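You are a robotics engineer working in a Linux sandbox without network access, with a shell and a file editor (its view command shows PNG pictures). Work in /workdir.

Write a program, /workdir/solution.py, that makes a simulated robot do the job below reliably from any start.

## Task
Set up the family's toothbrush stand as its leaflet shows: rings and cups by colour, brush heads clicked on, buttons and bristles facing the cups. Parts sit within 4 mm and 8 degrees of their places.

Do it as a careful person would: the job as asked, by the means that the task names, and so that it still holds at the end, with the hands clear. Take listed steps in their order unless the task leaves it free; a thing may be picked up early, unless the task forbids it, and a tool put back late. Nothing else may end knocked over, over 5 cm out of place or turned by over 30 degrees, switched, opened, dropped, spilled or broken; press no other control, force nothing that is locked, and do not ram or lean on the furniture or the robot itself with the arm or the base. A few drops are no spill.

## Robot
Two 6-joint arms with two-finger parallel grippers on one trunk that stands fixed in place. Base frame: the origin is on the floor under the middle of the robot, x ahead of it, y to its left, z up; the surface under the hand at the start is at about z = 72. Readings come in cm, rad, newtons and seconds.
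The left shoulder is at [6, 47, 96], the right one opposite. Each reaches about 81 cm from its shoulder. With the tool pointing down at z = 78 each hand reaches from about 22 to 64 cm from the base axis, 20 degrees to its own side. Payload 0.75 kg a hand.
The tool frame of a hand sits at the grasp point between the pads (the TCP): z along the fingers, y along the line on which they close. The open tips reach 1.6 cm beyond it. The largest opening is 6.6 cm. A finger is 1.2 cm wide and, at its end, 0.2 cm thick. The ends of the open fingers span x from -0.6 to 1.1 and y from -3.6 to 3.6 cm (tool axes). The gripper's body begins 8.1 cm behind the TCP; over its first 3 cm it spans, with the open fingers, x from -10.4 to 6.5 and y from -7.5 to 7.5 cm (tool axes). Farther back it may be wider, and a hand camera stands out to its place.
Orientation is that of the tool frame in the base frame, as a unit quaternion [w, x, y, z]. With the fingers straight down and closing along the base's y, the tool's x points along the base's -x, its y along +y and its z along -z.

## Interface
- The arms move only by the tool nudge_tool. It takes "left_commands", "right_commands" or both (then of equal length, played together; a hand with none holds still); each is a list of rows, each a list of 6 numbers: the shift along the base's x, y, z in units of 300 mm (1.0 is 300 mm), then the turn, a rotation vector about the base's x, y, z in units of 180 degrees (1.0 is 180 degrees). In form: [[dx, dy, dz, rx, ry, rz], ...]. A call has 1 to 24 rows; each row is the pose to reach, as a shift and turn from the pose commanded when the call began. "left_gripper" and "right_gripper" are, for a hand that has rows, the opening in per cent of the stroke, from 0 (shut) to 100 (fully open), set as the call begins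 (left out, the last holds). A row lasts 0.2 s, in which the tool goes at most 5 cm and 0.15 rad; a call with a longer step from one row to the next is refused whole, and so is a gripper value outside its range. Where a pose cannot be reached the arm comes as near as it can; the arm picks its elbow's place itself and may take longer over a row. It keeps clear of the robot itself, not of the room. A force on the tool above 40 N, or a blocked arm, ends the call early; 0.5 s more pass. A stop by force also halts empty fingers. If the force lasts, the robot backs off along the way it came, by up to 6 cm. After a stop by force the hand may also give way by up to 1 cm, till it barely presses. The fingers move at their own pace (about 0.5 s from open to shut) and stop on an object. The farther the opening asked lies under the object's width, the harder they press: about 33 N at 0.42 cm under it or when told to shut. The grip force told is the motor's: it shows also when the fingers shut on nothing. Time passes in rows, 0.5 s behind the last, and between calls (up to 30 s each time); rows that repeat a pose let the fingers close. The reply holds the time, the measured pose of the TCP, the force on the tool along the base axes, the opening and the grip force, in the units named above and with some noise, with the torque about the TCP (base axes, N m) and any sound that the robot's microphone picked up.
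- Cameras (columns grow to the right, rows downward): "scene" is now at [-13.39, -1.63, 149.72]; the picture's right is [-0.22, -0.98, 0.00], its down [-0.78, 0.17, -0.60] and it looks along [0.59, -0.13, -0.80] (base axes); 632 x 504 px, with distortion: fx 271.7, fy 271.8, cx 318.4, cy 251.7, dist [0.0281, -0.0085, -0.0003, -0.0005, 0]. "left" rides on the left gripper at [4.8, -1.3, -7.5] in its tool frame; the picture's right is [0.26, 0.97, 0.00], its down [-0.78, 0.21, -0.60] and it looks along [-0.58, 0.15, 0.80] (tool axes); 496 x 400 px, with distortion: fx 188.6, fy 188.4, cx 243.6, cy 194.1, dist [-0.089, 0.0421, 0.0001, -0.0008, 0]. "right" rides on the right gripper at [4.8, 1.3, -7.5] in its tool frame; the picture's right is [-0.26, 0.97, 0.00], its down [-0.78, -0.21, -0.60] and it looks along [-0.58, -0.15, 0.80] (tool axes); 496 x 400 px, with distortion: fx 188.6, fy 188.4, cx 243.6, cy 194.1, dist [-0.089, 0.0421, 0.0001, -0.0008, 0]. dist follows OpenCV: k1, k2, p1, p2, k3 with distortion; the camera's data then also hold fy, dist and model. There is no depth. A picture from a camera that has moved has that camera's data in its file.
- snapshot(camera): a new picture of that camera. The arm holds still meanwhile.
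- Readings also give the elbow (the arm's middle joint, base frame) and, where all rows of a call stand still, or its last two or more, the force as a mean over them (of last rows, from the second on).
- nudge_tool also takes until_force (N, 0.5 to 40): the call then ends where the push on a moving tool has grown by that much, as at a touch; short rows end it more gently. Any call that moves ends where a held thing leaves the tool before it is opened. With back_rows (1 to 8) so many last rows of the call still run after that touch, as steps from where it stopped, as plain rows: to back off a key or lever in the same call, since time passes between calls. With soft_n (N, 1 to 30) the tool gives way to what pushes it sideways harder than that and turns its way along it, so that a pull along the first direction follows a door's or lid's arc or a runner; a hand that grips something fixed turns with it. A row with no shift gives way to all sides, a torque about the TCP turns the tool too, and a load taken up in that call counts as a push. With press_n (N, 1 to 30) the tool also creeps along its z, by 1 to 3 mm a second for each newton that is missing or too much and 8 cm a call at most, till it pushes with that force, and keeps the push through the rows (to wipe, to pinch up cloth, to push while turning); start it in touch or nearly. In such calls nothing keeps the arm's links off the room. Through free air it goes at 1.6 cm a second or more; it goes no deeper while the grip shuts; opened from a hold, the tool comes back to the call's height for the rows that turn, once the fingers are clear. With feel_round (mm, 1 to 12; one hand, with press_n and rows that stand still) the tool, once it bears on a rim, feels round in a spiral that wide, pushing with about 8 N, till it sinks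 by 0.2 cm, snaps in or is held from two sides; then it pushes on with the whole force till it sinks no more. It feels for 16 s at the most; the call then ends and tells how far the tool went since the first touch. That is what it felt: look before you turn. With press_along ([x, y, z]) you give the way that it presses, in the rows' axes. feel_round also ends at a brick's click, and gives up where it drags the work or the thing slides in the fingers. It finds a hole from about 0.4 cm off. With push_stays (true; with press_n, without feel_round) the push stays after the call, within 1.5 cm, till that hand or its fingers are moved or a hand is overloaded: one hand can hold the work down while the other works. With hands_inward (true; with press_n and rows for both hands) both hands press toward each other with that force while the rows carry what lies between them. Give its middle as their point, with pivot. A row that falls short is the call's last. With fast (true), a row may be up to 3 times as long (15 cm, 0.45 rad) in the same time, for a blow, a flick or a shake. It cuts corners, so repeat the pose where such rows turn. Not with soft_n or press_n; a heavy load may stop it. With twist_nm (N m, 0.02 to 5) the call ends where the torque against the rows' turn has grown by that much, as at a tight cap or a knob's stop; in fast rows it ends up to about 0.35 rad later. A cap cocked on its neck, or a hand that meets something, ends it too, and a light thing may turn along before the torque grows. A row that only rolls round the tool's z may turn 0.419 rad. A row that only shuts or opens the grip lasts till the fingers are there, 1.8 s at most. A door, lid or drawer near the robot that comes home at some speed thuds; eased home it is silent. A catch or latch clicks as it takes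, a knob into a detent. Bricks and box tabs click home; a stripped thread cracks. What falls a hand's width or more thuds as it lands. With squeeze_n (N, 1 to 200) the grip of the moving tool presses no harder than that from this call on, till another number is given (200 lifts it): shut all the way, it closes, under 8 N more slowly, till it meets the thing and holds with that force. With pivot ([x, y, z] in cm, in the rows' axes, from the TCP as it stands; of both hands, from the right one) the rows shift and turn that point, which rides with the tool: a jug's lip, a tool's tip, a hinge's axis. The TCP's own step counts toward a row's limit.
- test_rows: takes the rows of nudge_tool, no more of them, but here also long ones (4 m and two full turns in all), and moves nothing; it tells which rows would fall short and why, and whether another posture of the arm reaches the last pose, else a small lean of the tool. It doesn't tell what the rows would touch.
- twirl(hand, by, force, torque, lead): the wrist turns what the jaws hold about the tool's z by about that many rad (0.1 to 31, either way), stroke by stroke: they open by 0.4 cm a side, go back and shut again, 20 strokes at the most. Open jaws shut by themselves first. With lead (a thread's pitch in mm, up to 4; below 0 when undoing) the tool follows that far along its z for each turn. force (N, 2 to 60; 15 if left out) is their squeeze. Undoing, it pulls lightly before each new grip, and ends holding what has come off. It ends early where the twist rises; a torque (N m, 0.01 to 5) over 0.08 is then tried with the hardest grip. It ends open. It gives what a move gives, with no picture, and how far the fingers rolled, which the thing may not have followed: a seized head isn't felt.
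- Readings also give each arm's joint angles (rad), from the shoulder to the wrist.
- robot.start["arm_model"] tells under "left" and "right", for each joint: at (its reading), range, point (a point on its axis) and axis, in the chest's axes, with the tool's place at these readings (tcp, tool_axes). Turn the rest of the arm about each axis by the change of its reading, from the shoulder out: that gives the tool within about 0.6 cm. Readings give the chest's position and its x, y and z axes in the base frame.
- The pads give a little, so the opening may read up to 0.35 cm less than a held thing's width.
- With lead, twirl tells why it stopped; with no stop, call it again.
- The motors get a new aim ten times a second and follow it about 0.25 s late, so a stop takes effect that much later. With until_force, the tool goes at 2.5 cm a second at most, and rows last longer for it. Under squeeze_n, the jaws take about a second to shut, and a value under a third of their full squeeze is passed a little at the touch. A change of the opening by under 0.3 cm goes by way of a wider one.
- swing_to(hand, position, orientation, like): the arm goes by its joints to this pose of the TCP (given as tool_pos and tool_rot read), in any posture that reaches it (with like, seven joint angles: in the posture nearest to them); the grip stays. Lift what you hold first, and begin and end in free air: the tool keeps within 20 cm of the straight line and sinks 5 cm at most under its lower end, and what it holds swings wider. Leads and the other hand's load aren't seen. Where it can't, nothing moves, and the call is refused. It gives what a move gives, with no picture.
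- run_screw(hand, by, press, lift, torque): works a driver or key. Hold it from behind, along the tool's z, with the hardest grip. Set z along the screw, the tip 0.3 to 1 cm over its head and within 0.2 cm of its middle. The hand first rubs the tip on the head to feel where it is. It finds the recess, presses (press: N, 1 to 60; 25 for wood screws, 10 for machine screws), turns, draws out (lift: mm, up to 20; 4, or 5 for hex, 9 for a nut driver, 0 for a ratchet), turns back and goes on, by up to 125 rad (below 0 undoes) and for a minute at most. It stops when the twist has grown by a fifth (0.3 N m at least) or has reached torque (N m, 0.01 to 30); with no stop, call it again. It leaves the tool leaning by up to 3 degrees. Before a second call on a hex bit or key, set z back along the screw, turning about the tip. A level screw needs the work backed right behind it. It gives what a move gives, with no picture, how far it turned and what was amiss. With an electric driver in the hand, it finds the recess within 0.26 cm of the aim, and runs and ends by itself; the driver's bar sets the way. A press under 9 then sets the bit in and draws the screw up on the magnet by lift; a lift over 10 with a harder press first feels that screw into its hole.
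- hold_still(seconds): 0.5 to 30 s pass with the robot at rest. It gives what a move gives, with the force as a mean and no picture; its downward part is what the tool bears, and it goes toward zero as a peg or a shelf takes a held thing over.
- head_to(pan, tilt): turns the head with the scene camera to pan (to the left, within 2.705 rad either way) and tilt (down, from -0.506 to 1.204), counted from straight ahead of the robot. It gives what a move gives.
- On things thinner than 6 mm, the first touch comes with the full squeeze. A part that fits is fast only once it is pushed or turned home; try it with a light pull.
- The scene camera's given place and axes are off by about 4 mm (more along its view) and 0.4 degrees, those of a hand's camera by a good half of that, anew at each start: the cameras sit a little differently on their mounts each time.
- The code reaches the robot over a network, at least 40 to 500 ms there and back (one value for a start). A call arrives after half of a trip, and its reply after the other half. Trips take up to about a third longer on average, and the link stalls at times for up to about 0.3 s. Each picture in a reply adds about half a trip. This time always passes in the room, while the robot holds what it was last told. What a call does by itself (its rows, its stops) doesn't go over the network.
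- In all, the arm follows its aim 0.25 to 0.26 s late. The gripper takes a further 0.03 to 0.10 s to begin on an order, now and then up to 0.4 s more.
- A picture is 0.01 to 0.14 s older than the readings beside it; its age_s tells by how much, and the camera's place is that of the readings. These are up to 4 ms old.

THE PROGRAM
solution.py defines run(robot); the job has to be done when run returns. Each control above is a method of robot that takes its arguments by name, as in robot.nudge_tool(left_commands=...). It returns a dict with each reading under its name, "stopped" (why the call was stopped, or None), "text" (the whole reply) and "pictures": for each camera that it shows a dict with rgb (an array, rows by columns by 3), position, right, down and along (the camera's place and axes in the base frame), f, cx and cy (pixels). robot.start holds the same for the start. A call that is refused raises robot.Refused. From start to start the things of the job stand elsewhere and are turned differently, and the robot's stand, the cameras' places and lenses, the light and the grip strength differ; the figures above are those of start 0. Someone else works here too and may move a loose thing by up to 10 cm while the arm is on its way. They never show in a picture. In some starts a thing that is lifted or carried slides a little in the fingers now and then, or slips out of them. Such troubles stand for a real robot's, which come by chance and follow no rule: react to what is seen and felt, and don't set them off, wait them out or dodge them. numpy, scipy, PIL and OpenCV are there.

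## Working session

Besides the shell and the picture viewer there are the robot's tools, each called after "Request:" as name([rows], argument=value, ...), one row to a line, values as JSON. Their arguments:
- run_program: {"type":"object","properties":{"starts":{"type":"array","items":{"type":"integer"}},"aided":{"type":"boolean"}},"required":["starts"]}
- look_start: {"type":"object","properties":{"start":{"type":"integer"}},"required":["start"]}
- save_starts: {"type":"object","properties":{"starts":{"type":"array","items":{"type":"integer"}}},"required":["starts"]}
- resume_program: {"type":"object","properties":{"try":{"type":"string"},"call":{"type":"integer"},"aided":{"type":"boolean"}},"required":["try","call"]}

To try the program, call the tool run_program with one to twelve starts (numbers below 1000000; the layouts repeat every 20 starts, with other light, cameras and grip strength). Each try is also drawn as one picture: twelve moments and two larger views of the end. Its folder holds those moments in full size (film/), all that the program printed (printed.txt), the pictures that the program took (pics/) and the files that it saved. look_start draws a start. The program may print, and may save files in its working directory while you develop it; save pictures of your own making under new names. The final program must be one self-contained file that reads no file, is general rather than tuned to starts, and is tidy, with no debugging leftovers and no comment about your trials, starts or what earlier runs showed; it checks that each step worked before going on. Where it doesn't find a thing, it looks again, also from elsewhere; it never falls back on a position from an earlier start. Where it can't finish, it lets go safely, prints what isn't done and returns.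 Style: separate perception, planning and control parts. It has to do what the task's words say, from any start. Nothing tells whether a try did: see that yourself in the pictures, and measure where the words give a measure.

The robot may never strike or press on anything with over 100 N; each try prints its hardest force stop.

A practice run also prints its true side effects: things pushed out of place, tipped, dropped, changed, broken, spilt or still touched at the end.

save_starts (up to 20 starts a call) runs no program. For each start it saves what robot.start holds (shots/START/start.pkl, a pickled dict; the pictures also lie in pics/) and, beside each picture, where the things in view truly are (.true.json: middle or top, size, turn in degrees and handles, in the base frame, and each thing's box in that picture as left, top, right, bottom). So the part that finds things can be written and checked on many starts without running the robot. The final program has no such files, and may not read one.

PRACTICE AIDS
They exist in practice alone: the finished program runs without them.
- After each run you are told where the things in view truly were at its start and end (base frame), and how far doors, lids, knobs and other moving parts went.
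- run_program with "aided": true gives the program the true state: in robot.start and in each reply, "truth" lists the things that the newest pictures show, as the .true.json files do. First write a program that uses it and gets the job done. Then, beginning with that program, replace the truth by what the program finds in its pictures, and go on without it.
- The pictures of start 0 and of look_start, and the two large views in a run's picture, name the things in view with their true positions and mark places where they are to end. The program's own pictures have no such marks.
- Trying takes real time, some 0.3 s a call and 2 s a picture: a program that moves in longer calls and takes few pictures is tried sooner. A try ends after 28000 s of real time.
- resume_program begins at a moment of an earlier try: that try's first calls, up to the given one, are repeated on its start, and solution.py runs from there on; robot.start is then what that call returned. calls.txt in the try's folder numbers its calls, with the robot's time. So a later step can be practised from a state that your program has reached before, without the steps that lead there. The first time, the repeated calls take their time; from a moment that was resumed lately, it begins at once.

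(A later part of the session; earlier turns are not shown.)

```bash
cd /workdir; cat src/h_task.py | head -330
```

```text
# ======================================================================================
# The job: moving about, looking, handling the parts, and the order of it all
# ======================================================================================

# Hand poses for the left arm (x, y, z, heading, tilt, roll), and the shifts by which one survey differs from the next.
SURVEY = [(58, 15, 98, -90, 40, 180), (63, 24, 100, -55, 45, 180), (47, 19, 98, -60, 45, 180), (41, 24, 100, -40, -15, 45),
          (49, 39, 98, -100, 30, 0), (48, 41, 98, 70, 10, 180), (43, 13, 97, -10, 40, 180), (38, 39, 98, -95, -10, 0),
          (26, 25, 98, 15, 20, 90)]
SURVEY_SHIFTS = [(0, 0, 0), (0, 0, 2), (-3, 3, 3), (2, 5, 2)]
PARKED = (30, 42, 100, -35, 10, 0)
STEPS = [(shape, place) for shape in (HANDLE, RING, HEAD, TUBE, CUP) for place in ((0,) if shape is TUBE else (1, 2, 0, 3))]


class Mover:
    """Takes the arms about, round all that is in the way."""

    def __init__(self, rig, world):
        self.rig, self.world = rig, world

    def visit(self, arm, goals, space=None):
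        """Takes an arm to the first of some joint angles to which there is a way; tells whether there was one."""
        space = space or Space(self.world, arm, self.rig.other(arm))
        for goal in goals:
            route = space.route(goal, arm.opening, arm.part and (arm.part.shape, arm.in_hand))
            if route is not None:
                for waypoints, pace in route:
                    self.rig.travel({arm: waypoints}, pace)
                return True
        return False

    def go(self, arm, goal):
        if not np.isfinite(goal).all() or not self.visit(arm, [goal]):
            raise Trouble(f"no way was found for the {arm.side} arm")

    def go_to(self, arm, tool):
        self.go(arm, arm.chain.solve(tool))

    def go_over(self, arm, tool):
        self.go(arm, Space(self.world, arm).over(arm.chain.solve(tool)))

    def parked(self, arm):
        return np.abs(arm.joints - arm.stance(*PARKED)).max() < 0.08

    def park(self, *arms):
        for arm in arms:
            if not self.parked(arm):
                self.go(arm, arm.stance(*PARKED))


class Scout:
    """Takes the pictures that keep what is known of the table true."""

    def __init__(self, rig, world, mover):
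        self.rig, self.world, self.mover, self.arms = rig, world, mover, rig.arms
        self.shifts = itertools.chain(SURVEY_SHIFTS[:1], itertools.cycle(SURVEY_SHIFTS[1:]))

    def look(self, arm=None):
        view = self.rig.look(arm)
        view.screens = [screen for other in self.arms if other is not arm for screen in other.screens(near=bool(arm))]
        return view

    def open_up(self, arm):
        if arm.opening < STROKE - 0.3:
            self.rig.grip(arm, STROKE)

    def survey(self):
        """Views of the whole table, from other places than the last time; the head's comes last."""
        views, shift = [self.look(arm) for arm in self.arms], np.r_[next(self.shifts), 0, 0, 0]
        for stance in SURVEY:
            self.rig.travel({arm: [arm.stance(*stance + shift)] for arm in self.arms})
            views += [self.look(arm) for arm in self.arms]
        self.rig.travel({arm: [arm.stance(*PARKED)] for arm in self.arms})
        return views + [self.look(arm) for arm in self.arms] + [self.look()]

    def get_bearings(self):
        """Calibrates the cameras and finds the stand and the parts."""
        views = self.survey()
        calibration = Calibration([arm.eye for arm in self.arms] + [self.rig.head])
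        for view in views:
            calibration.add(view)
        calibration.solve()
        for view in views:
            view.screens = []
        balance_colours(views)
        find_stand(self.world, views)
        self.take_stock(views)
        self.world.pins = np.array([p.pose[:3, 3] for p in self.world.known() if p.shape is HEAD]).reshape(-1, 3)

    def search(self):
        """Looks over the whole table again."""
        self.mover.park(*self.arms)
        for arm in self.arms:
            self.open_up(arm)
        self.take_stock(self.survey())

    def take_stock(self, views):
        find_parts(self.world, views)
        self.miss(views[-1:])
        dump(self, "survey")  #DBG

    def miss(self, views):
        """The loose parts that don't show where they were.  Unless one is then found elsewhere, it is just faint."""
        parts = gone(self.world, [part for part in self.world.known() if not part.seated and not part.faint], views)
        for part in parts:
            part.faint = True
        return parts

    def glance(self, arm):
        """Makes sure that no loose part has left its spot; gives the arm's view."""
        view = self.look(arm)
        for part in self.miss([view, self.look()]):
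            raise Doubt(f"the {part} isn't seen where it was")
        return view

    def watch(self, arm, goal):
        """Brings the other arm's camera to the place of the part that this arm holds; gives the arms that see it."""
        other = self.rig.other(arm)
        space, options = plan_watch(self.world, arm, other, goal)
        if not self.mover.visit(other, [q for _, q in options], space):
            return [arm]
        self.open_up(other)
        return [arm, other]

    def inspect(self, parts, front):
        """Close views of parts whose fronts have this bearing."""
        views = []
        for side in (-1, 1):
            options = [(cost + 1.5 * self.mover.parked(arm), arm, q) for arm in self.arms
                       for cost, q in plan_front_view(self.world, arm, parts, front, side)]
            for _, arm, q in sorted(options, key=lambda option: option[0]):
                self.mover.park(self.rig.other(arm))
                if self.mover.visit(arm, [q]):
                    self.open_up(arm)
                    views.append(self.look(arm))
                    break
        return views

    def study(self, part):
        """Finds finely how a standing part is turned."""
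        views = self.inspect([part], yaw_of(part.pose)) if lean_of(part.pose) < 0.2 else []
        fit = locate(self.world, part, part.pose, views)
        part.studied = fit.support > 0.33 and fit.mark > 0.5
        print("   study %.2f mark %.2f views %d" % (fit.support, fit.mark, len(views)), (fit.pose - part.pose)[:3, 3].round(2), "yaw %.1f -> %.1f" % tuple(np.degrees([yaw_of(part.pose), yaw_of(fit.pose)])), DEBUG["t"], len(DEBUG["recorder"].log))  #DBG
        if part.studied:
            part.pose = fit.pose
        elif gone(self.world, [part], views):
            raise Doubt(f"the {part} isn't seen where it was")

    def check(self, part, views=()):
        """Finds out whether a part sits in its place, and how it and those stacked with it are turned."""
        world = self.world
        stack = world.stack(part)
        fronts = [] if part.shape is CUP and len(views) > 1 else self.inspect(stack, yaw_of(world.goal(part)))
        for i, each in enumerate(stack if fronts or views else ()):
            fit, goal = locate_seated(world, each, fronts + list(views)), world.goal(each)
            print("   seat", each, "%.2f mark %.2f n %d fronts %d" % (fit.support, fit.mark, fit.count, len(fronts)), "aside %.2f above %.2f lean %.1f turn %.1f" % tuple(misfit(each.shape, fit.pose, goal) * np.array([1, 1, 57.3, 57.3])), DEBUG["t"], len(DEBUG["recorder"].log))  #DBG
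            trusted = each.seated or each.clicked
            if each.shape.mark and fronts and fit.mark < 0.3 and not trusted:
                fit.pose = fit.pose @ upright((0, 0, 0), rad(120) - misfit(each.shape, fit.pose, goal).turned)
            seen = fit.support > 0.3 or trusted and (fit.support > 0.2 or fit.count < 30)
            slack = 1 if not trusted else 2 if each.shape is CUP else 3
            each.seated = seen and sits(each.shape, fit.pose, goal, slack)
            upheld = each.seated and (each.clicked or each.shape is not HEAD)
            each.pose = upright(goal[:3, 3], yaw_of(fit.pose)) if upheld else fit.pose
            if not each.seated:
                for rider in stack[i:]:
                    rider.seated = False
                if not seen:
                    raise Doubt(f"the {each} isn't seen in its place")
                return


class Worker:
    """Picks parts up, and puts them down or in their places."""

    # When a part doesn't go into its place: by how many leeways it is aimed farther along the hand's line of sight.
    HUNT = (0, 0, 1, -1, 2, -2)

    def __init__(self, rig, world, mover, scout):
        self.rig, self.world, self.mover, self.scout = rig, world, mover, scout

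    def approach(self, arm, part, access):
        """Brings the open hand before a part, and makes sure of where that is."""
        ready = shifted(part.pose @ access.grasp, access.away)
        self.mover.park(self.rig.other(arm))
        self.mover.go_over(arm, ready)
        self.rig.grip(arm, access.opening)
        self.scout.glance(arm)
        self.mover.go_to(arm, ready)
        fit = locate(self.world, part, part.pose, [self.scout.glance(arm)], 0.15 if part.seated else 0.25, front=False)
        miss = misfit(part.shape, fit.pose, part.pose)
        print("   seen %.2f n %d" % (fit.support, fit.count), (fit.pose - part.pose)[:3, 3].round(2), "lean %.1f" % np.degrees(miss.lean), DEBUG["t"], len(DEBUG["recorder"].log))  #DBG
        if fit.support < 0.25 or miss.lean > 0.25 and part.shape is not RING:
            raise Doubt(f"the {part} isn't where it was")
        part.pose = fit.pose
        if miss.aside > 0.5 or miss.lean > 0.25:
            raise Trouble(f"the {part} has moved")

    def take(self, arm, part, access):
        """Closes the fingers on a part where it rests."""
        rig = self.rig
        self.approach(arm, part, access)
        tool = shifted(part.pose @ access.grasp, -UP * 0.15 * (part.shape is RING))
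        rig.straight(arm, shifted(tool, access.away * 0.25))
        rig.straight(arm, tool, 0.5, free=False)
        if np.linalg.norm(difference(tool, arm.tool)[:3]) > 0.2:
            rig.straight(arm, tool, 0.5, free=False)
        in_hand = inverse(arm.tool) @ part.pose
        in_hand[1, 3] = inverse(access.grasp)[1, 3]
        print("   at grasp", (difference(tool, arm.tool)[:3] * 10).round(1))  #DBG
        if np.linalg.norm(difference(tool, arm.tool)[:3]) < 0.4:
            rig.grip(arm, 0, GRIPS[part.shape].squeeze)
        print("   gripped", arm.opening, round(width_at(part.shape, access.grasp), 2), (difference(tool, arm.tool)[:3] * 10).round(1), len(DEBUG["recorder"].log))  #DBG
        if not -0.6 < arm.opening - width_at(part.shape, access.grasp) < 0.35:
            part.misses.append(tool)
            self.release(arm, access)
            raise Trouble(f"the {part} wasn't gripped")
        arm.part, arm.in_hand, arm.gripped = part, in_hand, in_hand

    def release(self, arm, access):
        arm.part = None
        self.rig.grip(arm, access.opening)
        self.rig.straight(arm, shifted(arm.tool, access.away))

    def check_hold(self, arm, views=None):
        """Makes sure that the part is still in the hand, and finds how it lies there; tells whether it was seen."""
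        part = arm.part
        if arm.opening < 0.25:
            raise Doubt(f"the {part} slipped out of the fingers")
        views = views or [self.scout.look(arm)]
        fit = locate_held(self.world, part, arm.tool, arm.gripped, views)
        change = difference(inverse(arm.tool) @ fit.pose, arm.in_hand)  #DBG
        print("   held %.2f n %d spread %.2f" % (fit.support, fit.count, fit.spread), change[:3].round(2), np.degrees(change[3:]).round(1), arm.opening)  #DBG
        if fit.support < 0.33:
            return False
        part.pose = fit.pose
        if part.shape is HEAD and (roll := roll_of_held(fit.pose, views[0])) is not None:
            print("   roll %.1f" % np.degrees(roll))  #DBG
            turn = upright((0, 0, 0), 0.45 * roll)
            part.pose, part.studied, arm.gripped = fit.pose @ turn, True, arm.gripped @ turn
        arm.in_hand = inverse(arm.tool) @ part.pose
        return True

    def set_down(self, plan):
        """Puts the held part on the tray."""
        arm, part = plan.arm, plan.part
        self.mover.go_to(arm, shifted(tool_for(arm, plan.goal, plan.goal @ plan.place.grasp), UP * 2.5))
        self.check_hold(arm)
        tool = tool_for(arm, plan.goal, arm.tool)
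        self.rig.straight(arm, shifted(tool, UP * 0.5), 0.5)
        self.rig.straight(arm, shifted(tool, -UP * 0.25), 0.3, free=False)
        pose = tool @ arm.in_hand
        self.release(arm, plan.place)
        fit = locate(self.world, part, pose, [self.scout.look(arm)], front=False)
        print("   staged %.2f" % fit.support, (fit.pose - pose)[:3, 3].round(2), DEBUG["t"], len(DEBUG["recorder"].log))  #DBG
        part.pose = fit.pose
        if fit.support < 0.38:
            raise Doubt(f"the {part} isn't seen where it was put")

    def align(self, arm, watchers, hover):
        """Holds the part straight over its place, as the cameras see both; gives that place."""
        part = arm.part
        for _ in range(4):
            views = [self.scout.look(watcher) for watcher in watchers]
            for view in views[1:]:
                view.doubt = 0.25
            goal, views = locate_goal(self.world, part, views)
            seen = self.check_hold(arm, views)
            miss = misfit(part.shape, part.pose, shifted(goal, hover))
            print("   hover aside %.2f above %.2f lean %.1f turn %.1f" % tuple(miss * np.array([1, 1, 57.3, 57.3])), DEBUG["t"], len(DEBUG["recorder"].log))  #DBG
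            if seen and (np.abs(miss) < [0.3, 0.4, 0.05, 0.035]).all():
                break
            self.rig.straight(arm, shifted(tool_for(arm, goal, arm.tool), hover), 0.5)
        if not seen:
            raise Trouble(f"the {part} isn't seen in the hand")
        return goal

    def insert(self, arm, goal):
        """Lowers the held part into or onto its place; tells whether it got there."""
        part, rig = arm.part, self.rig
        depth = GRIPS[part.shape].depth

        def left():
            return part.pose[2, 3] - goal[2, 3]

        if part.shape is RING:
            depth, tool = NECK_TOP - SHOULDER, tool_for(arm, goal, arm.tool)
            rig.straight(arm, shifted(tool, UP * (depth + 0.4)), 0.4)
            rig.straight(arm, shifted(tool, UP * (depth - 0.7)), 0.3, free=False)
        else:
            rig.glide(arm, arm.in_hand[:3, 3], goal[:3, 3] + UP * (depth + 0.05))
        if left() > depth - 0.33 and misfit(part.shape, part.pose, goal).aside < 0.3:
            rig.shift(arm, [-UP * 0.2, -UP * 0.4])
            print("   again", ((part.pose - goal)[:3, 3] * 10).round(1), arm.force)  #DBG
        if left() > depth - 0.33:
            return False
        rig.straight(arm, shifted(arm.tool, -UP * (left() + 0.3)), 0.3, free=False)
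        print("   down", ((part.pose - goal)[:3, 3] * 10).round(1), arm.force, DEBUG["t"], len(DEBUG["recorder"].log))  #DBG
        return left() < 0.45

    def click(self, arm):
        self.rig.press(arm, arm.in_hand[:3, 3], (4, 8, 12, 15, 17))
        return arm.part.clicked

    def place(self, plan):
        """Puts the held part in its place."""
        arm, part, rig = plan.arm, plan.part, self.rig
        hover = UP * GRIPS[part.shape].depth + (0.7 * UP if part.shape is RING else -1.2 * arm.slant(plan.goal[:3, 3]))
        tool = shifted(tool_for(arm, plan.goal, plan.goal @ plan.place.grasp), hover)
        self.mover.go_to(arm, shifted(tool, UP * 1.2))
        self.check_hold(arm)
        rig.straight(arm, shifted(tool_for(arm, plan.goal, tool), hover), 0.5)
        watchers = self.scout.watch(arm, plan.goal)
        ahead, drift = unit((plan.goal - arm.tool @ arm.eye.seat)[:3, 3] * LEVEL), np.zeros(3)
        for leeways in self.HUNT:
            goal = self.align(arm, watchers, hover)
            aim = shifted(goal, ahead * leeways * GRIPS[part.shape].leeway)
            if self.insert(arm, shifted(aim, -drift)) and (not part.studied or self.click(arm)):
                self.release(arm, plan.place)
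                return self.scout.check(part, [self.scout.look(watcher) for watcher in watchers])
            drift = np.clip(drift + 0.4 * (part.pose - aim)[:3, 3] * LEVEL, -0.15, 0.15)
            rig.straight(arm, shifted(arm.tool, UP * (goal[2, 3] + hover[2] - part.pose[2, 3])), 0.5, free=False)
            rig.straight(arm, shifted(tool_for(arm, goal, arm.tool), hover), 0.5)
        raise Trouble(f"the {part} doesn't go into its place")

    def put(self, plan):
        (self.place if plan.final else self.set_down)(plan)
```

```bash
cd /workdir; cat src/h_task.py | tail -n +331
```

```text
    def transfer(self, plan):
        self.take(plan.arm, plan.part, plan.pick)
        self.rig.straight(plan.arm, shifted(plan.arm.tool, UP * LIFT), 0.6)
        self.check_hold(plan.arm)
        self.put(plan)

    def carry_on(self, arm, goal, final):
        """Plans anew for a part that is still in the hand."""
        self.mover.park(self.rig.other(arm))
        self.check_hold(arm)
        plan = Planner(self.world, [arm], arm.part).onward(goal, final)
        if not plan:
            raise Trouble(f"there is no room to put the {arm.part} down")
        self.put(plan)

    def let_go(self, arm):
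        """Lowers a part that can't be put anywhere else to what is under it."""
        cloud = arm.part.cloud
        try:
            self.rig.straight(arm, shifted(arm.tool, -UP * (cloud[:, 2] - self.world.ground(cloud)).min()), 0.4, free=False)
        finally:
            self.release(arm, Access(0, None, UP * LIFT, min(arm.opening + 1.5, STROKE)))
        raise Doubt("a part had to be let go")

    def adjust(self, part):
        """Turns a seated part in its place, and clicks a head on."""
        turn = turn_wanted(self.world, part)
        plan = plan_turn(self.world, self.rig.arms, part, turn)
        if not plan:
            raise Trouble(f"the {part} can't be gripped in its place")
        print("adjust", plan.part, part.place, plan.arm.side, "%.1f by %.1f" % (plan.cost, np.degrees(turn)), angles(plan.part.pose @ plan.pick.grasp), DEBUG["t"], len(DEBUG["recorder"].log))  #DBG
        arm = plan.arm
        self.take(arm, plan.part, plan.pick)
        try:
            if turn:
                self.rig.turn(arm, part.pose[:3, 3], turn)
            if part.shape is HEAD and not part.clicked:
                self.click(arm)
        finally:
            self.release(arm, plan.place)
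        self.scout.check(part)


class Job:
    """Works through the leaflet's steps, and takes up again what goes wrong."""

    MOVES = 10

    def __init__(self, robot):
        self.rig, self.world = Rig(robot), World()
        self.mover = Mover(self.rig, self.world)
        self.scout = Scout(self.rig, self.world, self.mover)
        self.worker = Worker(self.rig, self.world, self.mover, self.scout)
        self.mishaps, self.unsure, self.moves = (Trouble, robot.Refused), False, Counter()

    def attempt(self, action, *arguments):
        """Tells whether an action went well.  If not, notes what has to be looked for again."""
        try:
            action(*arguments)
            return True
        except self.mishaps as mishap:
            print(f"Setback: {mishap}.")
            setback(self)  #DBG
            self.unsure |= isinstance(mishap, Doubt)
        for arm in self.rig.arms:
            if arm.part:
                self.rig.grip(arm, 0, GRIPS[arm.part.shape].squeeze)
                if arm.opening < 0.25:
                    arm.part.pose, arm.part, self.unsure = None, None, True
        return False

    def done(self, shape, place):
        """Whether nothing is left to do about a step.  Once a head is clicked on, turning the brush falls to its step."""
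        part = self.world.seated(shape, place)
        if not part or shape is HEAD and not part.clicked:
            return False
        return shape is HANDLE and self.world.stack(part)[-1].clicked or not turn_wanted(self.world, part)

    def advance(self, shape, place):
        """Makes one move toward having a step done."""
        world = self.world
        if self.unsure or not (world.seated(shape, place) or candidates(world, shape, place)):
            self.scout.search()
            self.unsure = False
        if world.seated(shape, place):
            return self.worker.adjust(world.seated(shape, place))
        parts = candidates(world, shape, place)
        if not parts:
            self.moves[shape, place] += 2
            raise Trouble(f"a {shape.kind} isn't found")
        goal = world.goal(parts[0], place)
        if parts[0].place == place and sits(shape, parts[0].pose, goal, 1.5):
            self.scout.check(parts[0])
        if not parts[0].seated:
            plan = plan_step(world, self.rig.arms, parts, goal)
            if plan and plan.final and shape is HEAD:
                self.scout.study(plan.part)
                plan = plan_step(world, self.rig.arms, [plan.part], goal)
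            self.carry(plan, parts, place, goal)

    def carry(self, plan, parts, place, goal):
        """Carries out a transfer, and sees to it that the hand is empty afterwards."""
        if not plan:
            self.moves[parts[0].shape, place] += 2
            raise Doubt(f"no grasp is found for the {parts[0]}")
        print(plan.part, place, plan.arm.side, "final" if plan.final else "staged", "%.1f" % plan.cost, angles(plan.part.pose @ plan.pick.grasp), angles(plan.goal @ plan.place.grasp), DEBUG["t"], len(DEBUG["recorder"].log))  #DBG
        if plan.part in parts:
            self.world.assign(plan.part, place)
        self.attempt(self.worker.transfer, plan)
        for final in (plan.final, False, False):
            if plan.arm.part:
                self.attempt(self.worker.carry_on, plan.arm, goal, final)
        if plan.arm.part:
            self.worker.let_go(plan.arm)

    def work(self, steps):
        """Keeps at the first of the steps that is open and hasn't used up its moves."""
        while todo := [s for s in steps if self.world.has_place(*s) and not self.done(*s) and self.moves[s] < self.MOVES]:
            self.moves[todo[0]] += 1
            self.attempt(self.advance, *todo[0])
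            dump(self, "step")  #DBG

    def recheck(self, parts):
        for part in parts:
            if part.seated:
                self.attempt(self.scout.check, part)

    def look_back(self):
        """Looks closely at any part that, from afar, seems to have left its place."""
        self.mover.park(*self.rig.arms)
        self.recheck(gone(self.world, self.world.known(), [self.scout.look()]))

    def do(self):
        """Gives the steps that aren't done."""
        if not any(self.attempt(self.scout.get_bearings) for _ in SURVEY_SHIFTS):
            return STEPS
        self.unsure = len(self.world.known()) < len(self.world.parts)
        self.work([step for step in STEPS if step[0] is not CUP])
        self.recheck([part for part in self.world.parts if part.shape is HEAD])
        self.work(STEPS)
        self.attempt(self.look_back)
        self.work(STEPS)
        for arm in self.rig.arms:
            self.attempt(self.mover.park, arm)
        dump(self, "end")  #DBG
        return [step for step in STEPS
                if not self.done(*step) or np.abs(turns_due(self.world, self.world.seated(*step))).max() > rad(8)]


def run(robot):
    undone = Job(robot).do()
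    for shape, place in undone:
        print(f"Not done: the {shape.kind}" + ("." if shape is TUBE else f" of the {COLOURS[place]} place."))
    if not undone:
        print("The stand is set up.")
```

```bash
cd /workdir; cat src/e_find.py
```

```text
# ======================================================================================
# Perception: finding the stand and the parts
# ======================================================================================

def balance_colours(views):
    """Sets each eye's gain so that the tray's grey mat looks the same to all."""
    middle = np.array([(x, y, 72.5) for x in range(32, 52) for y in range(-18, 19)], float)
    for eye in {view.eye for view in views}:
        rgb = np.vstack([sample(v.rgb, v.project(middle[v.sees(middle)])) for v in views if v.eye is eye]).astype(float)
        grey = rgb[(rgb[:, 0] < 1.08 * rgb[:, 2]) & (np.ptp(rgb, axis=1) < 0.25 * rgb[:, 1]) & (rgb[:, 1] > 55)]
        if len(grey) > 50:
            darker = grey[grey[:, 1] < 1.25 * np.percentile(grey[:, 1], 35)]
            eye.gain = np.array([108, 113, 118]) / darker[:, 1].mean() / np.median(darker / darker[:, 1:2], axis=0)


def resting(shape, turn):
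    """The pose in which a shape, turned about so, rests on the level z = 0 with its middle over the origin."""
    across = np.cross(UP, turn[:, 2])
    turns = [rotation(across * pitch) @ turn for pitch in rad(np.arange(-8, 9))]
    turn = min(turns, key=lambda t: t[2] @ shape.middle - (shape.cloud @ t[2]).min())
    return make_pose(np.r_[-turn[:2] @ shape.middle, -(shape.cloud @ turn[2]).min()], turn)


def contrast(within, round_about):
    return within / within.sum() - round_about / round_about.sum()


class Votes:
    """For each cell of a grid over the table, the share of the views that see each tint there."""

    CELL = 0.45

    def __init__(self, views, floor, layers):
        """floor gives the height of the lowest layer at the grid's points."""
        x, y = np.meshgrid(np.arange(18, 82, self.CELL), np.arange(-58, 54, self.CELL), indexing="ij")
        self.base = np.stack([x, y, 0 * x], -1)
        self.base[..., 2] = floor(self.base)
        self.cells = self.base + UP * self.CELL * np.arange(layers)[:, None, None, None]
        counts = np.zeros((len(TINTS),) + self.cells.shape[:3], np.uint8)
        for view in views:
            tints = np.array([view.tints_at(layer) for layer in self.cells])
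            for index, count in enumerate(counts):
                count += tints == index
        self.seen = len(views) - counts[0]
        self.shares = {name: count / (self.seen + np.float32(0.7)) for name, count in zip(TINTS, counts)}

    def match(self, tint, kernel):
        return sum(cv2.filter2D(layer, -1, weights, borderType=cv2.BORDER_REPLICATE)
                   for layer, weights in zip(self.shares[tint], kernel) if weights.any())

    def offsets(self, reach, layers):
        steps = np.arange(-int(reach / self.CELL), int(reach / self.CELL) + 1) * self.CELL
        z, x, y = np.meshgrid(np.arange(layers) * self.CELL, steps, steps, indexing="ij")
        return np.stack([x, y, z], -1)

    def candidates(self, shape, tint, poses, count):
        """The best places for a shape that is of the tint within and of other tints round about."""
        scores = []
        for pose in poses:
            local = apply(inverse(pose), self.offsets(shape.extent + 1.5, len(self.cells)) + UP * self.CELL)
            distance = shape.distance(local)
            within = (distance < 0.02) & (local[..., 2] > shape.plain[0]) & (local[..., 2] < shape.plain[1])
            round_about = (distance > 0.45) & (distance < 1.2)
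            if shape is RING and pose[2, 2] > 0.9:
                within &= distance > -0.6
                round_about[2:] = False
            scores.append(self.match(tint, contrast(within, round_about)))
        best, which = np.max(scores, axis=0), np.argmax(scores, axis=0)
        peaks = np.argwhere(best >= cv2.dilate(best, np.ones((7, 7))))
        peaks = sorted(map(tuple, peaks), key=lambda cell: -best[cell])[:count]
        return [(best[cell], shifted(poses[which[cell]], self.base[cell] - UP * self.CELL)) for cell in peaks]

    def forget(self, part):
        near = np.linalg.norm(self.base[..., :2] - part.middle[:2], axis=-1) < part.shape.extent + 1
        cells = np.zeros(self.seen.shape, bool)
        cells[:, near] = part.distance(self.cells[:, near]) < 0.6
        self.shares[part.colour][cells] = 0

    def clutter(self, world):
        """Points on what else stands about: holders on the tray, cloths beside it and the leaflet behind it."""
        inside, local = world.inside_tray(self.base), apply(inverse(world.stand), self.base)
        holders = (self.shares["wood"][1] > 0.5) & (inside > 1.2) & ~world.on_stand(self.base, 1.0)
        cloths = (sum(self.shares[tint][2] for tint in COLOURS) > 0.72) & (inside < -1)
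        leaflet = (self.shares["pale"][1] > 0.7) & (inside < -2) & (local[..., 0] > 5) & (np.abs(local[..., 1]) < 20)
        for part in world.known():
            cloths &= part.distance(self.cells[2]) > 2
            leaflet &= part.distance(self.cells[1]) > 1.5
        leaflet = cv2.morphologyEx(leaflet.astype(np.uint8), cv2.MORPH_OPEN, np.ones((1, 9))) > 0
        leaflet &= ~np.roll(leaflet, 1, axis=0)
        lean = UP + 0.2 * world.stand[:3, 0]
        points = np.vstack([self.cells[1][holders], self.cells[5][cloths]] + [self.base[leaflet] + lean * z for z in range(22)])
        return points[np.unique(np.floor(points / 0.9), axis=0, return_index=True)[1]]


def find_stand(world, views):
    """Finds the stand by its rows of coloured labels and socket rims, and then the tray's outline."""
    votes = Votes(views, lambda points: 71.0, 15)
    x, y, _ = np.moveaxis(votes.offsets(3.5, 1)[0], -1, 0)
    label, rim, marks = np.maximum(np.abs(x) - 0.6, np.abs(y) - 2.2), np.abs(np.hypot(x, y) - 1.77) - 0.2, []
    for colour, place in zip(COLOURS, STAND.PLACES):
        for edge, ahead, lift in ((label, STAND.LABELS, 0), (rim, 0, 2)):
            kernel = contrast(edge < 0, (edge > 0.4) & (edge < 1))
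            answer = [cv2.filter2D(layer, -1, kernel) for layer in votes.shares[colour][lift:lift + 13]]
            marks.append((np.array([ahead, place, 0]), np.sqrt(np.maximum(answer, 0))))
    best = (0, None)
    for yaw in rad(np.arange(-36, 37, 2)):
        score = np.mean([np.roll(answer, np.rint(-rotation(UP * yaw) @ spot / votes.CELL).astype(int)[:2], axis=(1, 2))
                         for spot, answer in marks], axis=0)
        cell = np.unravel_index(score.argmax(), score.shape)
        if score[cell] > best[0]:
            best = score[cell], upright(votes.cells[cell] - UP * STAND.DECK, yaw)
    fit = Fit(STAND, best[1], views, freedom(0.3, (0, 0, 0.025))) if best[0] > 0.2 else None
    print("stand", best[0], fit and fit.support)  #DBG
    if not fit or fit.support < 0.3:
        raise Trouble("the stand wasn't found")
    world.stand = fit.pose
    votes = Votes(views, lambda points: world.stand[2, 3] + STAND.TRAY, 1)
    mat = (votes.shares["mat"][0] > 0.3) | world.on_stand(votes.base)
    mat = cv2.morphologyEx(mat.astype(np.uint8), cv2.MORPH_OPEN, np.ones((5, 5)))
    _, regions, sizes, _ = cv2.connectedComponentsWithStats(mat)
    local = apply(inverse(world.stand), votes.base[regions == 1 + sizes[1:, cv2.CC_STAT_AREA].argmax()])
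    low, high = np.percentile(local, [0.3, 99.7], axis=0)
    world.tray, world.tray_size = world.stand @ make_pose((low + high) / 2), (high - low)[:2] / 2 + 1.15


def best_views(views, pose, shape, screens, count=7):
    points = apply(pose, shape.cloud[::max(1, len(shape.cloud) // 20)])
    worth = [v.sees(points, screens).mean() * v.focal / np.linalg.norm(v.position - points.mean(axis=0)) for v in views]
    return [views[i] for i in np.argsort(worth)[::-1][:count] if worth[i] > 0]


def screens_near(world, pose, *but):
    return [world] + [p for p in world.known(*but) if np.linalg.norm((p.middle - pose[:3, 3])[:2]) < 16]


def find_front(fit, shape, views, screens, least):
    """Turns a fit to the shape's mark, if the views show it at least so well."""
    if shape.mark and fit.count:
        turned, fit.mark = turn_to_mark(shape, fit.pose, [fit.aligned(view) for view in views], screens)
        if fit.mark > least:
            fit.pose = turned
    return fit


def perches(world, shape, pose):
    """Other poses that a part found about at pose may have: at the tray's edge, a ring may lean on it or lie beside it."""
    middle = apply(pose, shape.middle)
    if shape is RING and abs(world.inside_tray(middle)) < 2:
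        local = apply(inverse(world.tray), middle)
        axis = np.argmax(np.abs(local[:2]) - world.tray_size)
        hinge = np.cross(UP, world.tray[:3, axis]) * np.sign(local[axis])
        for level, lean in ((STAND.TRAY, 0), (STAND.TABLE, 0), (STAND.TABLE, rad(27)), (STAND.TABLE, rad(42))):
            height = world.stand[2, 3] + level + shape.radius * np.sin(lean) + shape.middle[2] * np.cos(lean)
            yield make_pose((*middle[:2], height), rotation(hinge * lean)) @ make_pose(-shape.middle)


def play_of(world, part, pose, doubt, front):
    """The freedom of a part that rests about at pose."""
    shape = part.shape
    level = lean_of(pose) < 0.06 and (part.seated or not world.on_stand(pose[:3, 3], shape.radius))
    if shape is RING:
        level &= abs(world.inside_tray(pose[:3, 3])) > 1.5
        return freedom((doubt, doubt, 0.06 if level else 0.5 * doubt), np.array([1, 1, 0]) * (0.01 if level else 0.4 * doubt), pose[:3, :3])
    if level:
        return freedom((doubt, doubt, 0.06), (0.008, 0.008, 0.8 * doubt * (shape is TUBE and front)))
    return freedom(doubt, 0.3 * doubt * np.array([1, 1, 2 * (shape is TUBE and front)]), pose[:3, :3])


def locate(world, part, pose, views, doubt=0.3, front=True):
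    """Fits a part that rests about at pose."""
    shape, screens = part.shape, screens_near(world, pose, part)
    views = best_views(views, pose, shape, screens)
    fits = [Fit(shape, start, views, play_of(world, part, start, doubt, front), screens=screens)
            for start in (pose, *perches(world, shape, pose))]
    fit = max(fits, key=lambda fit: fit.support + 0.03 * (fit is fits[0] and part.pose is pose))
    return find_front(fit, shape, views, screens, 0.02) if front else fit


def locate_held(world, part, tool, gripped, views):
    """Fits a part between the fingers, where it may have slid down or swung about their axis since it was gripped."""
    across, both = tool[:3, 1], len(views) > 1
    upward = unit(UP - across * across[2])
    columns = freedom((0.18 if both else 0.08, 0.08, 0.35), (0.012, 0.12 if both and part.shape is not HEAD else 0.04, 0.012),
                      np.c_[np.cross(across, upward), across, upward])
    if part.shape is TUBE and both:
        columns = np.c_[columns, np.r_[0, 0, 0, 0.1 * part.pose[:3, 2]]]
    options = dict(pivot=apply(tool, (0.3, 0, 0.6)), screens=screens_near(world, part.pose, part))
    first = patient_fit(part.shape, tool @ gripped, views, columns, **options)
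    last = Fit(part.shape, part.pose, views, columns, **options)
    return last if last.support > first.support + 0.04 else first


def roll_of_held(pose, view):
    """By how much a held head is turned about its axis from this pose, as the hand's own camera sees it; None if it can't."""
    if abs(bearing_of(view, pose)) > rad(38):
        return None
    view = view.moved(np.zeros(3), 0.001)
    view.blocked, view.screens = np.zeros_like(view.blocked), []
    fit = Fit(HEAD, pose, [view], freedom((0.02, 0.08, 0.02), (0.015, 0.005, 0.015), view.tool[:3, :3]), pivot=apply(pose, UP * 1.5))
    turned, merit = turn_to_mark(HEAD, fit.pose, [view], reach=rad(20))
    return yaw_of(inverse(fit.pose) @ turned) if merit > 0.7 else None


def locate_goal(world, part, views):
    """Where the part's place is by these views, and the views aligned on what bears it."""
    handle, goal = world.bearer(part), world.goal(part)
    if handle:
        fit = Fit(HANDLE, handle.pose, views, freedom(0.25, (0.008, 0.008, 0)), screens=screens_near(world, goal, handle))
    else:
        fit = Fit(STAND, world.stand, views, freedom(0.25, (0, 0, 0.006)), pivot=goal[:3, 3], screens=screens_near(world, goal))
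    print("   goal fit %.2f n %d spread %.2f" % (fit.support, fit.count, fit.spread), (world.goal(part, bearer=fit.pose) - goal)[:3, 3].round(2), [s.round(2) for s in fit.slips.values()])  #DBG
    if fit.support < 0.25:
        return goal, views
    return world.goal(part, bearer=fit.pose), [fit.aligned(view) for view in views]


def locate_seated(world, part, views):
    """Fits a part that should sit in its place; its pose is told as it lies to what bears it."""
    goal, views = locate_goal(world, part, [view.moved(np.zeros(3), 0.2) for view in views])
    screens = screens_near(world, goal, part)
    lean = {RING: 0.1, HEAD: 0.015 if part.clicked else 0.05}.get(part.shape, 0.02)
    columns = freedom(0.2, (lean, lean, 0.1 * (part.shape is TUBE)))
    fit = patient_fit(part.shape, upright(goal[:3, 3], yaw_of(part.pose)), views, columns, screens=screens)
    find_front(fit, part.shape, views, screens, 0.3)
    fit.pose = shifted(fit.pose, (world.goal(part) - goal)[:3, 3])
    return fit


def presence(world, part, view):
    """The share of a part's outline that a view shows in the part's tint; None if the view can't tell."""
    shape = part.shape
    cloud = shape.cloud[(shape.cloud[:, 2] >= shape.plain[0]) & (shape.cloud[:, 2] <= min(shape.plain[1], SHOULDER))]
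    points = apply(part.pose, cloud[::max(1, len(cloud) // 60)])
    seen = view.sees(points, [world] + world.known(part))
    if seen.mean() < 0.6 or np.linalg.norm(view.position - part.middle) > view.focal * shape.radius / (6 if view.eye.chain else 1.8):
        return None
    tinted = cv2.dilate((view.tints == TINTS.index(part.colour)).astype(np.uint8), np.ones((3, 3)))
    return sample(tinted, view.project(points[seen]), cv2.INTER_NEAREST).mean()


def gone(world, parts, views):
    """Those of the parts that these views should show and don't."""
    shares = {part: [share for view in views if (share := presence(world, part, view)) is not None] for part in parts}
    if any(s and min(s) < 0.5 for s in shares.values()): print("   presence", " ".join("%s%s:%s" % (p.shape.kind[:2], p.colour[0].upper() * (p.colour != "pale"), "/".join("%.0f" % (x * 10) for x in s)) for p, s in shares.items() if s and min(s) < 0.5))  #DBG
    return [part for part, seen in shares.items() if seen and max(seen) < 0.25]


def standing_poses(shape):
    return [upright((0, 0, 0), rad(yaw)) for yaw in (range(0, 180, 20) if shape is TUBE else [0])]


def lying_poses(shape):
    return [resting(shape, rotation(UP * rad(yaw)) @ rotation([0, np.pi / 2, 0])) for yaw in range(0, 360, 15)]


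def apart(world, part, pose):
    """Whether no other part is known to be where this one would be."""
    return all(other.distance(apply(pose, part.shape.middle)) > 0 for other in world.known(part) if other is not world.bearer(part))


def weigh(world, part, score, pose, views):
    """How likely a part is about at a pose for which the colours give this score, and its fitted pose."""
    if score < 0.15:
        return 0, None
    fit = locate(world, part, pose, views)
    print("  cand", part, "%.2f sup %.2f mark %.2f n %d lean %.0f" % (score, fit.support, fit.mark, fit.count, np.degrees(lean_of(fit.pose))), fit.pose[:3, 3].round(1))  #DBG
    if fit.support < 0.3 or not apart(world, part, fit.pose):
        return 0, None
    return fit.merit + score / 2 - 0.2 * world.on_stand(pose[:3, 3]), fit.pose


def find_standing(world, part, votes, views):
    """The pose of a part that plainly stands on the tray or the table, or None."""
    options = votes.candidates(part.shape, part.colour, standing_poses(part.shape), 6)
    fits = (weigh(world, part, score, pose, views) for score, pose in options if not world.on_stand(pose[:3, 3]))
    return next((pose for likelihood, pose in fits if likelihood > 0.65), None)


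def find_anyhow(world, part, votes, views):
    """The likeliest pose of a part that may stand, lie or have dropped into its place, or None."""
    options = (votes.candidates(part.shape, part.colour, standing_poses(part.shape), 4)
               + votes.candidates(part.shape, part.colour, lying_poses(part.shape), 10))
    if world.has_place(part.shape, part.place):
        options.append((0.55, world.goal(part)))
    likelihood, pose = max((weigh(world, part, *option, views) for option in options), key=lambda fit: fit[0])
    return pose if likelihood > 0.52 else None


def find_parts(world, views):
    """Finds each loose part anew where it was or else anywhere, and notes what else is about."""
    for part in world.known():
        if not part.seated:
            fit = locate(world, part, part.pose, views)
            part.pose, part.faint = (fit.pose, part.faint) if fit.merit > 0.42 else (None, False)
    votes = Votes(views, lambda points: world.ground(points) + Votes.CELL, 34)
    for part in world.known():
        votes.forget(part)
    for find, shape in itertools.product((find_standing, find_anyhow), (CUP, TUBE, HANDLE, HEAD, RING)):
        for part in world.parts:
            if part.shape is shape and part.pose is None:
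                part.pose = find(world, part, votes, views)
                if part.pose is not None:
                    votes.forget(part)
    world.clutter = votes.clutter(world)
```

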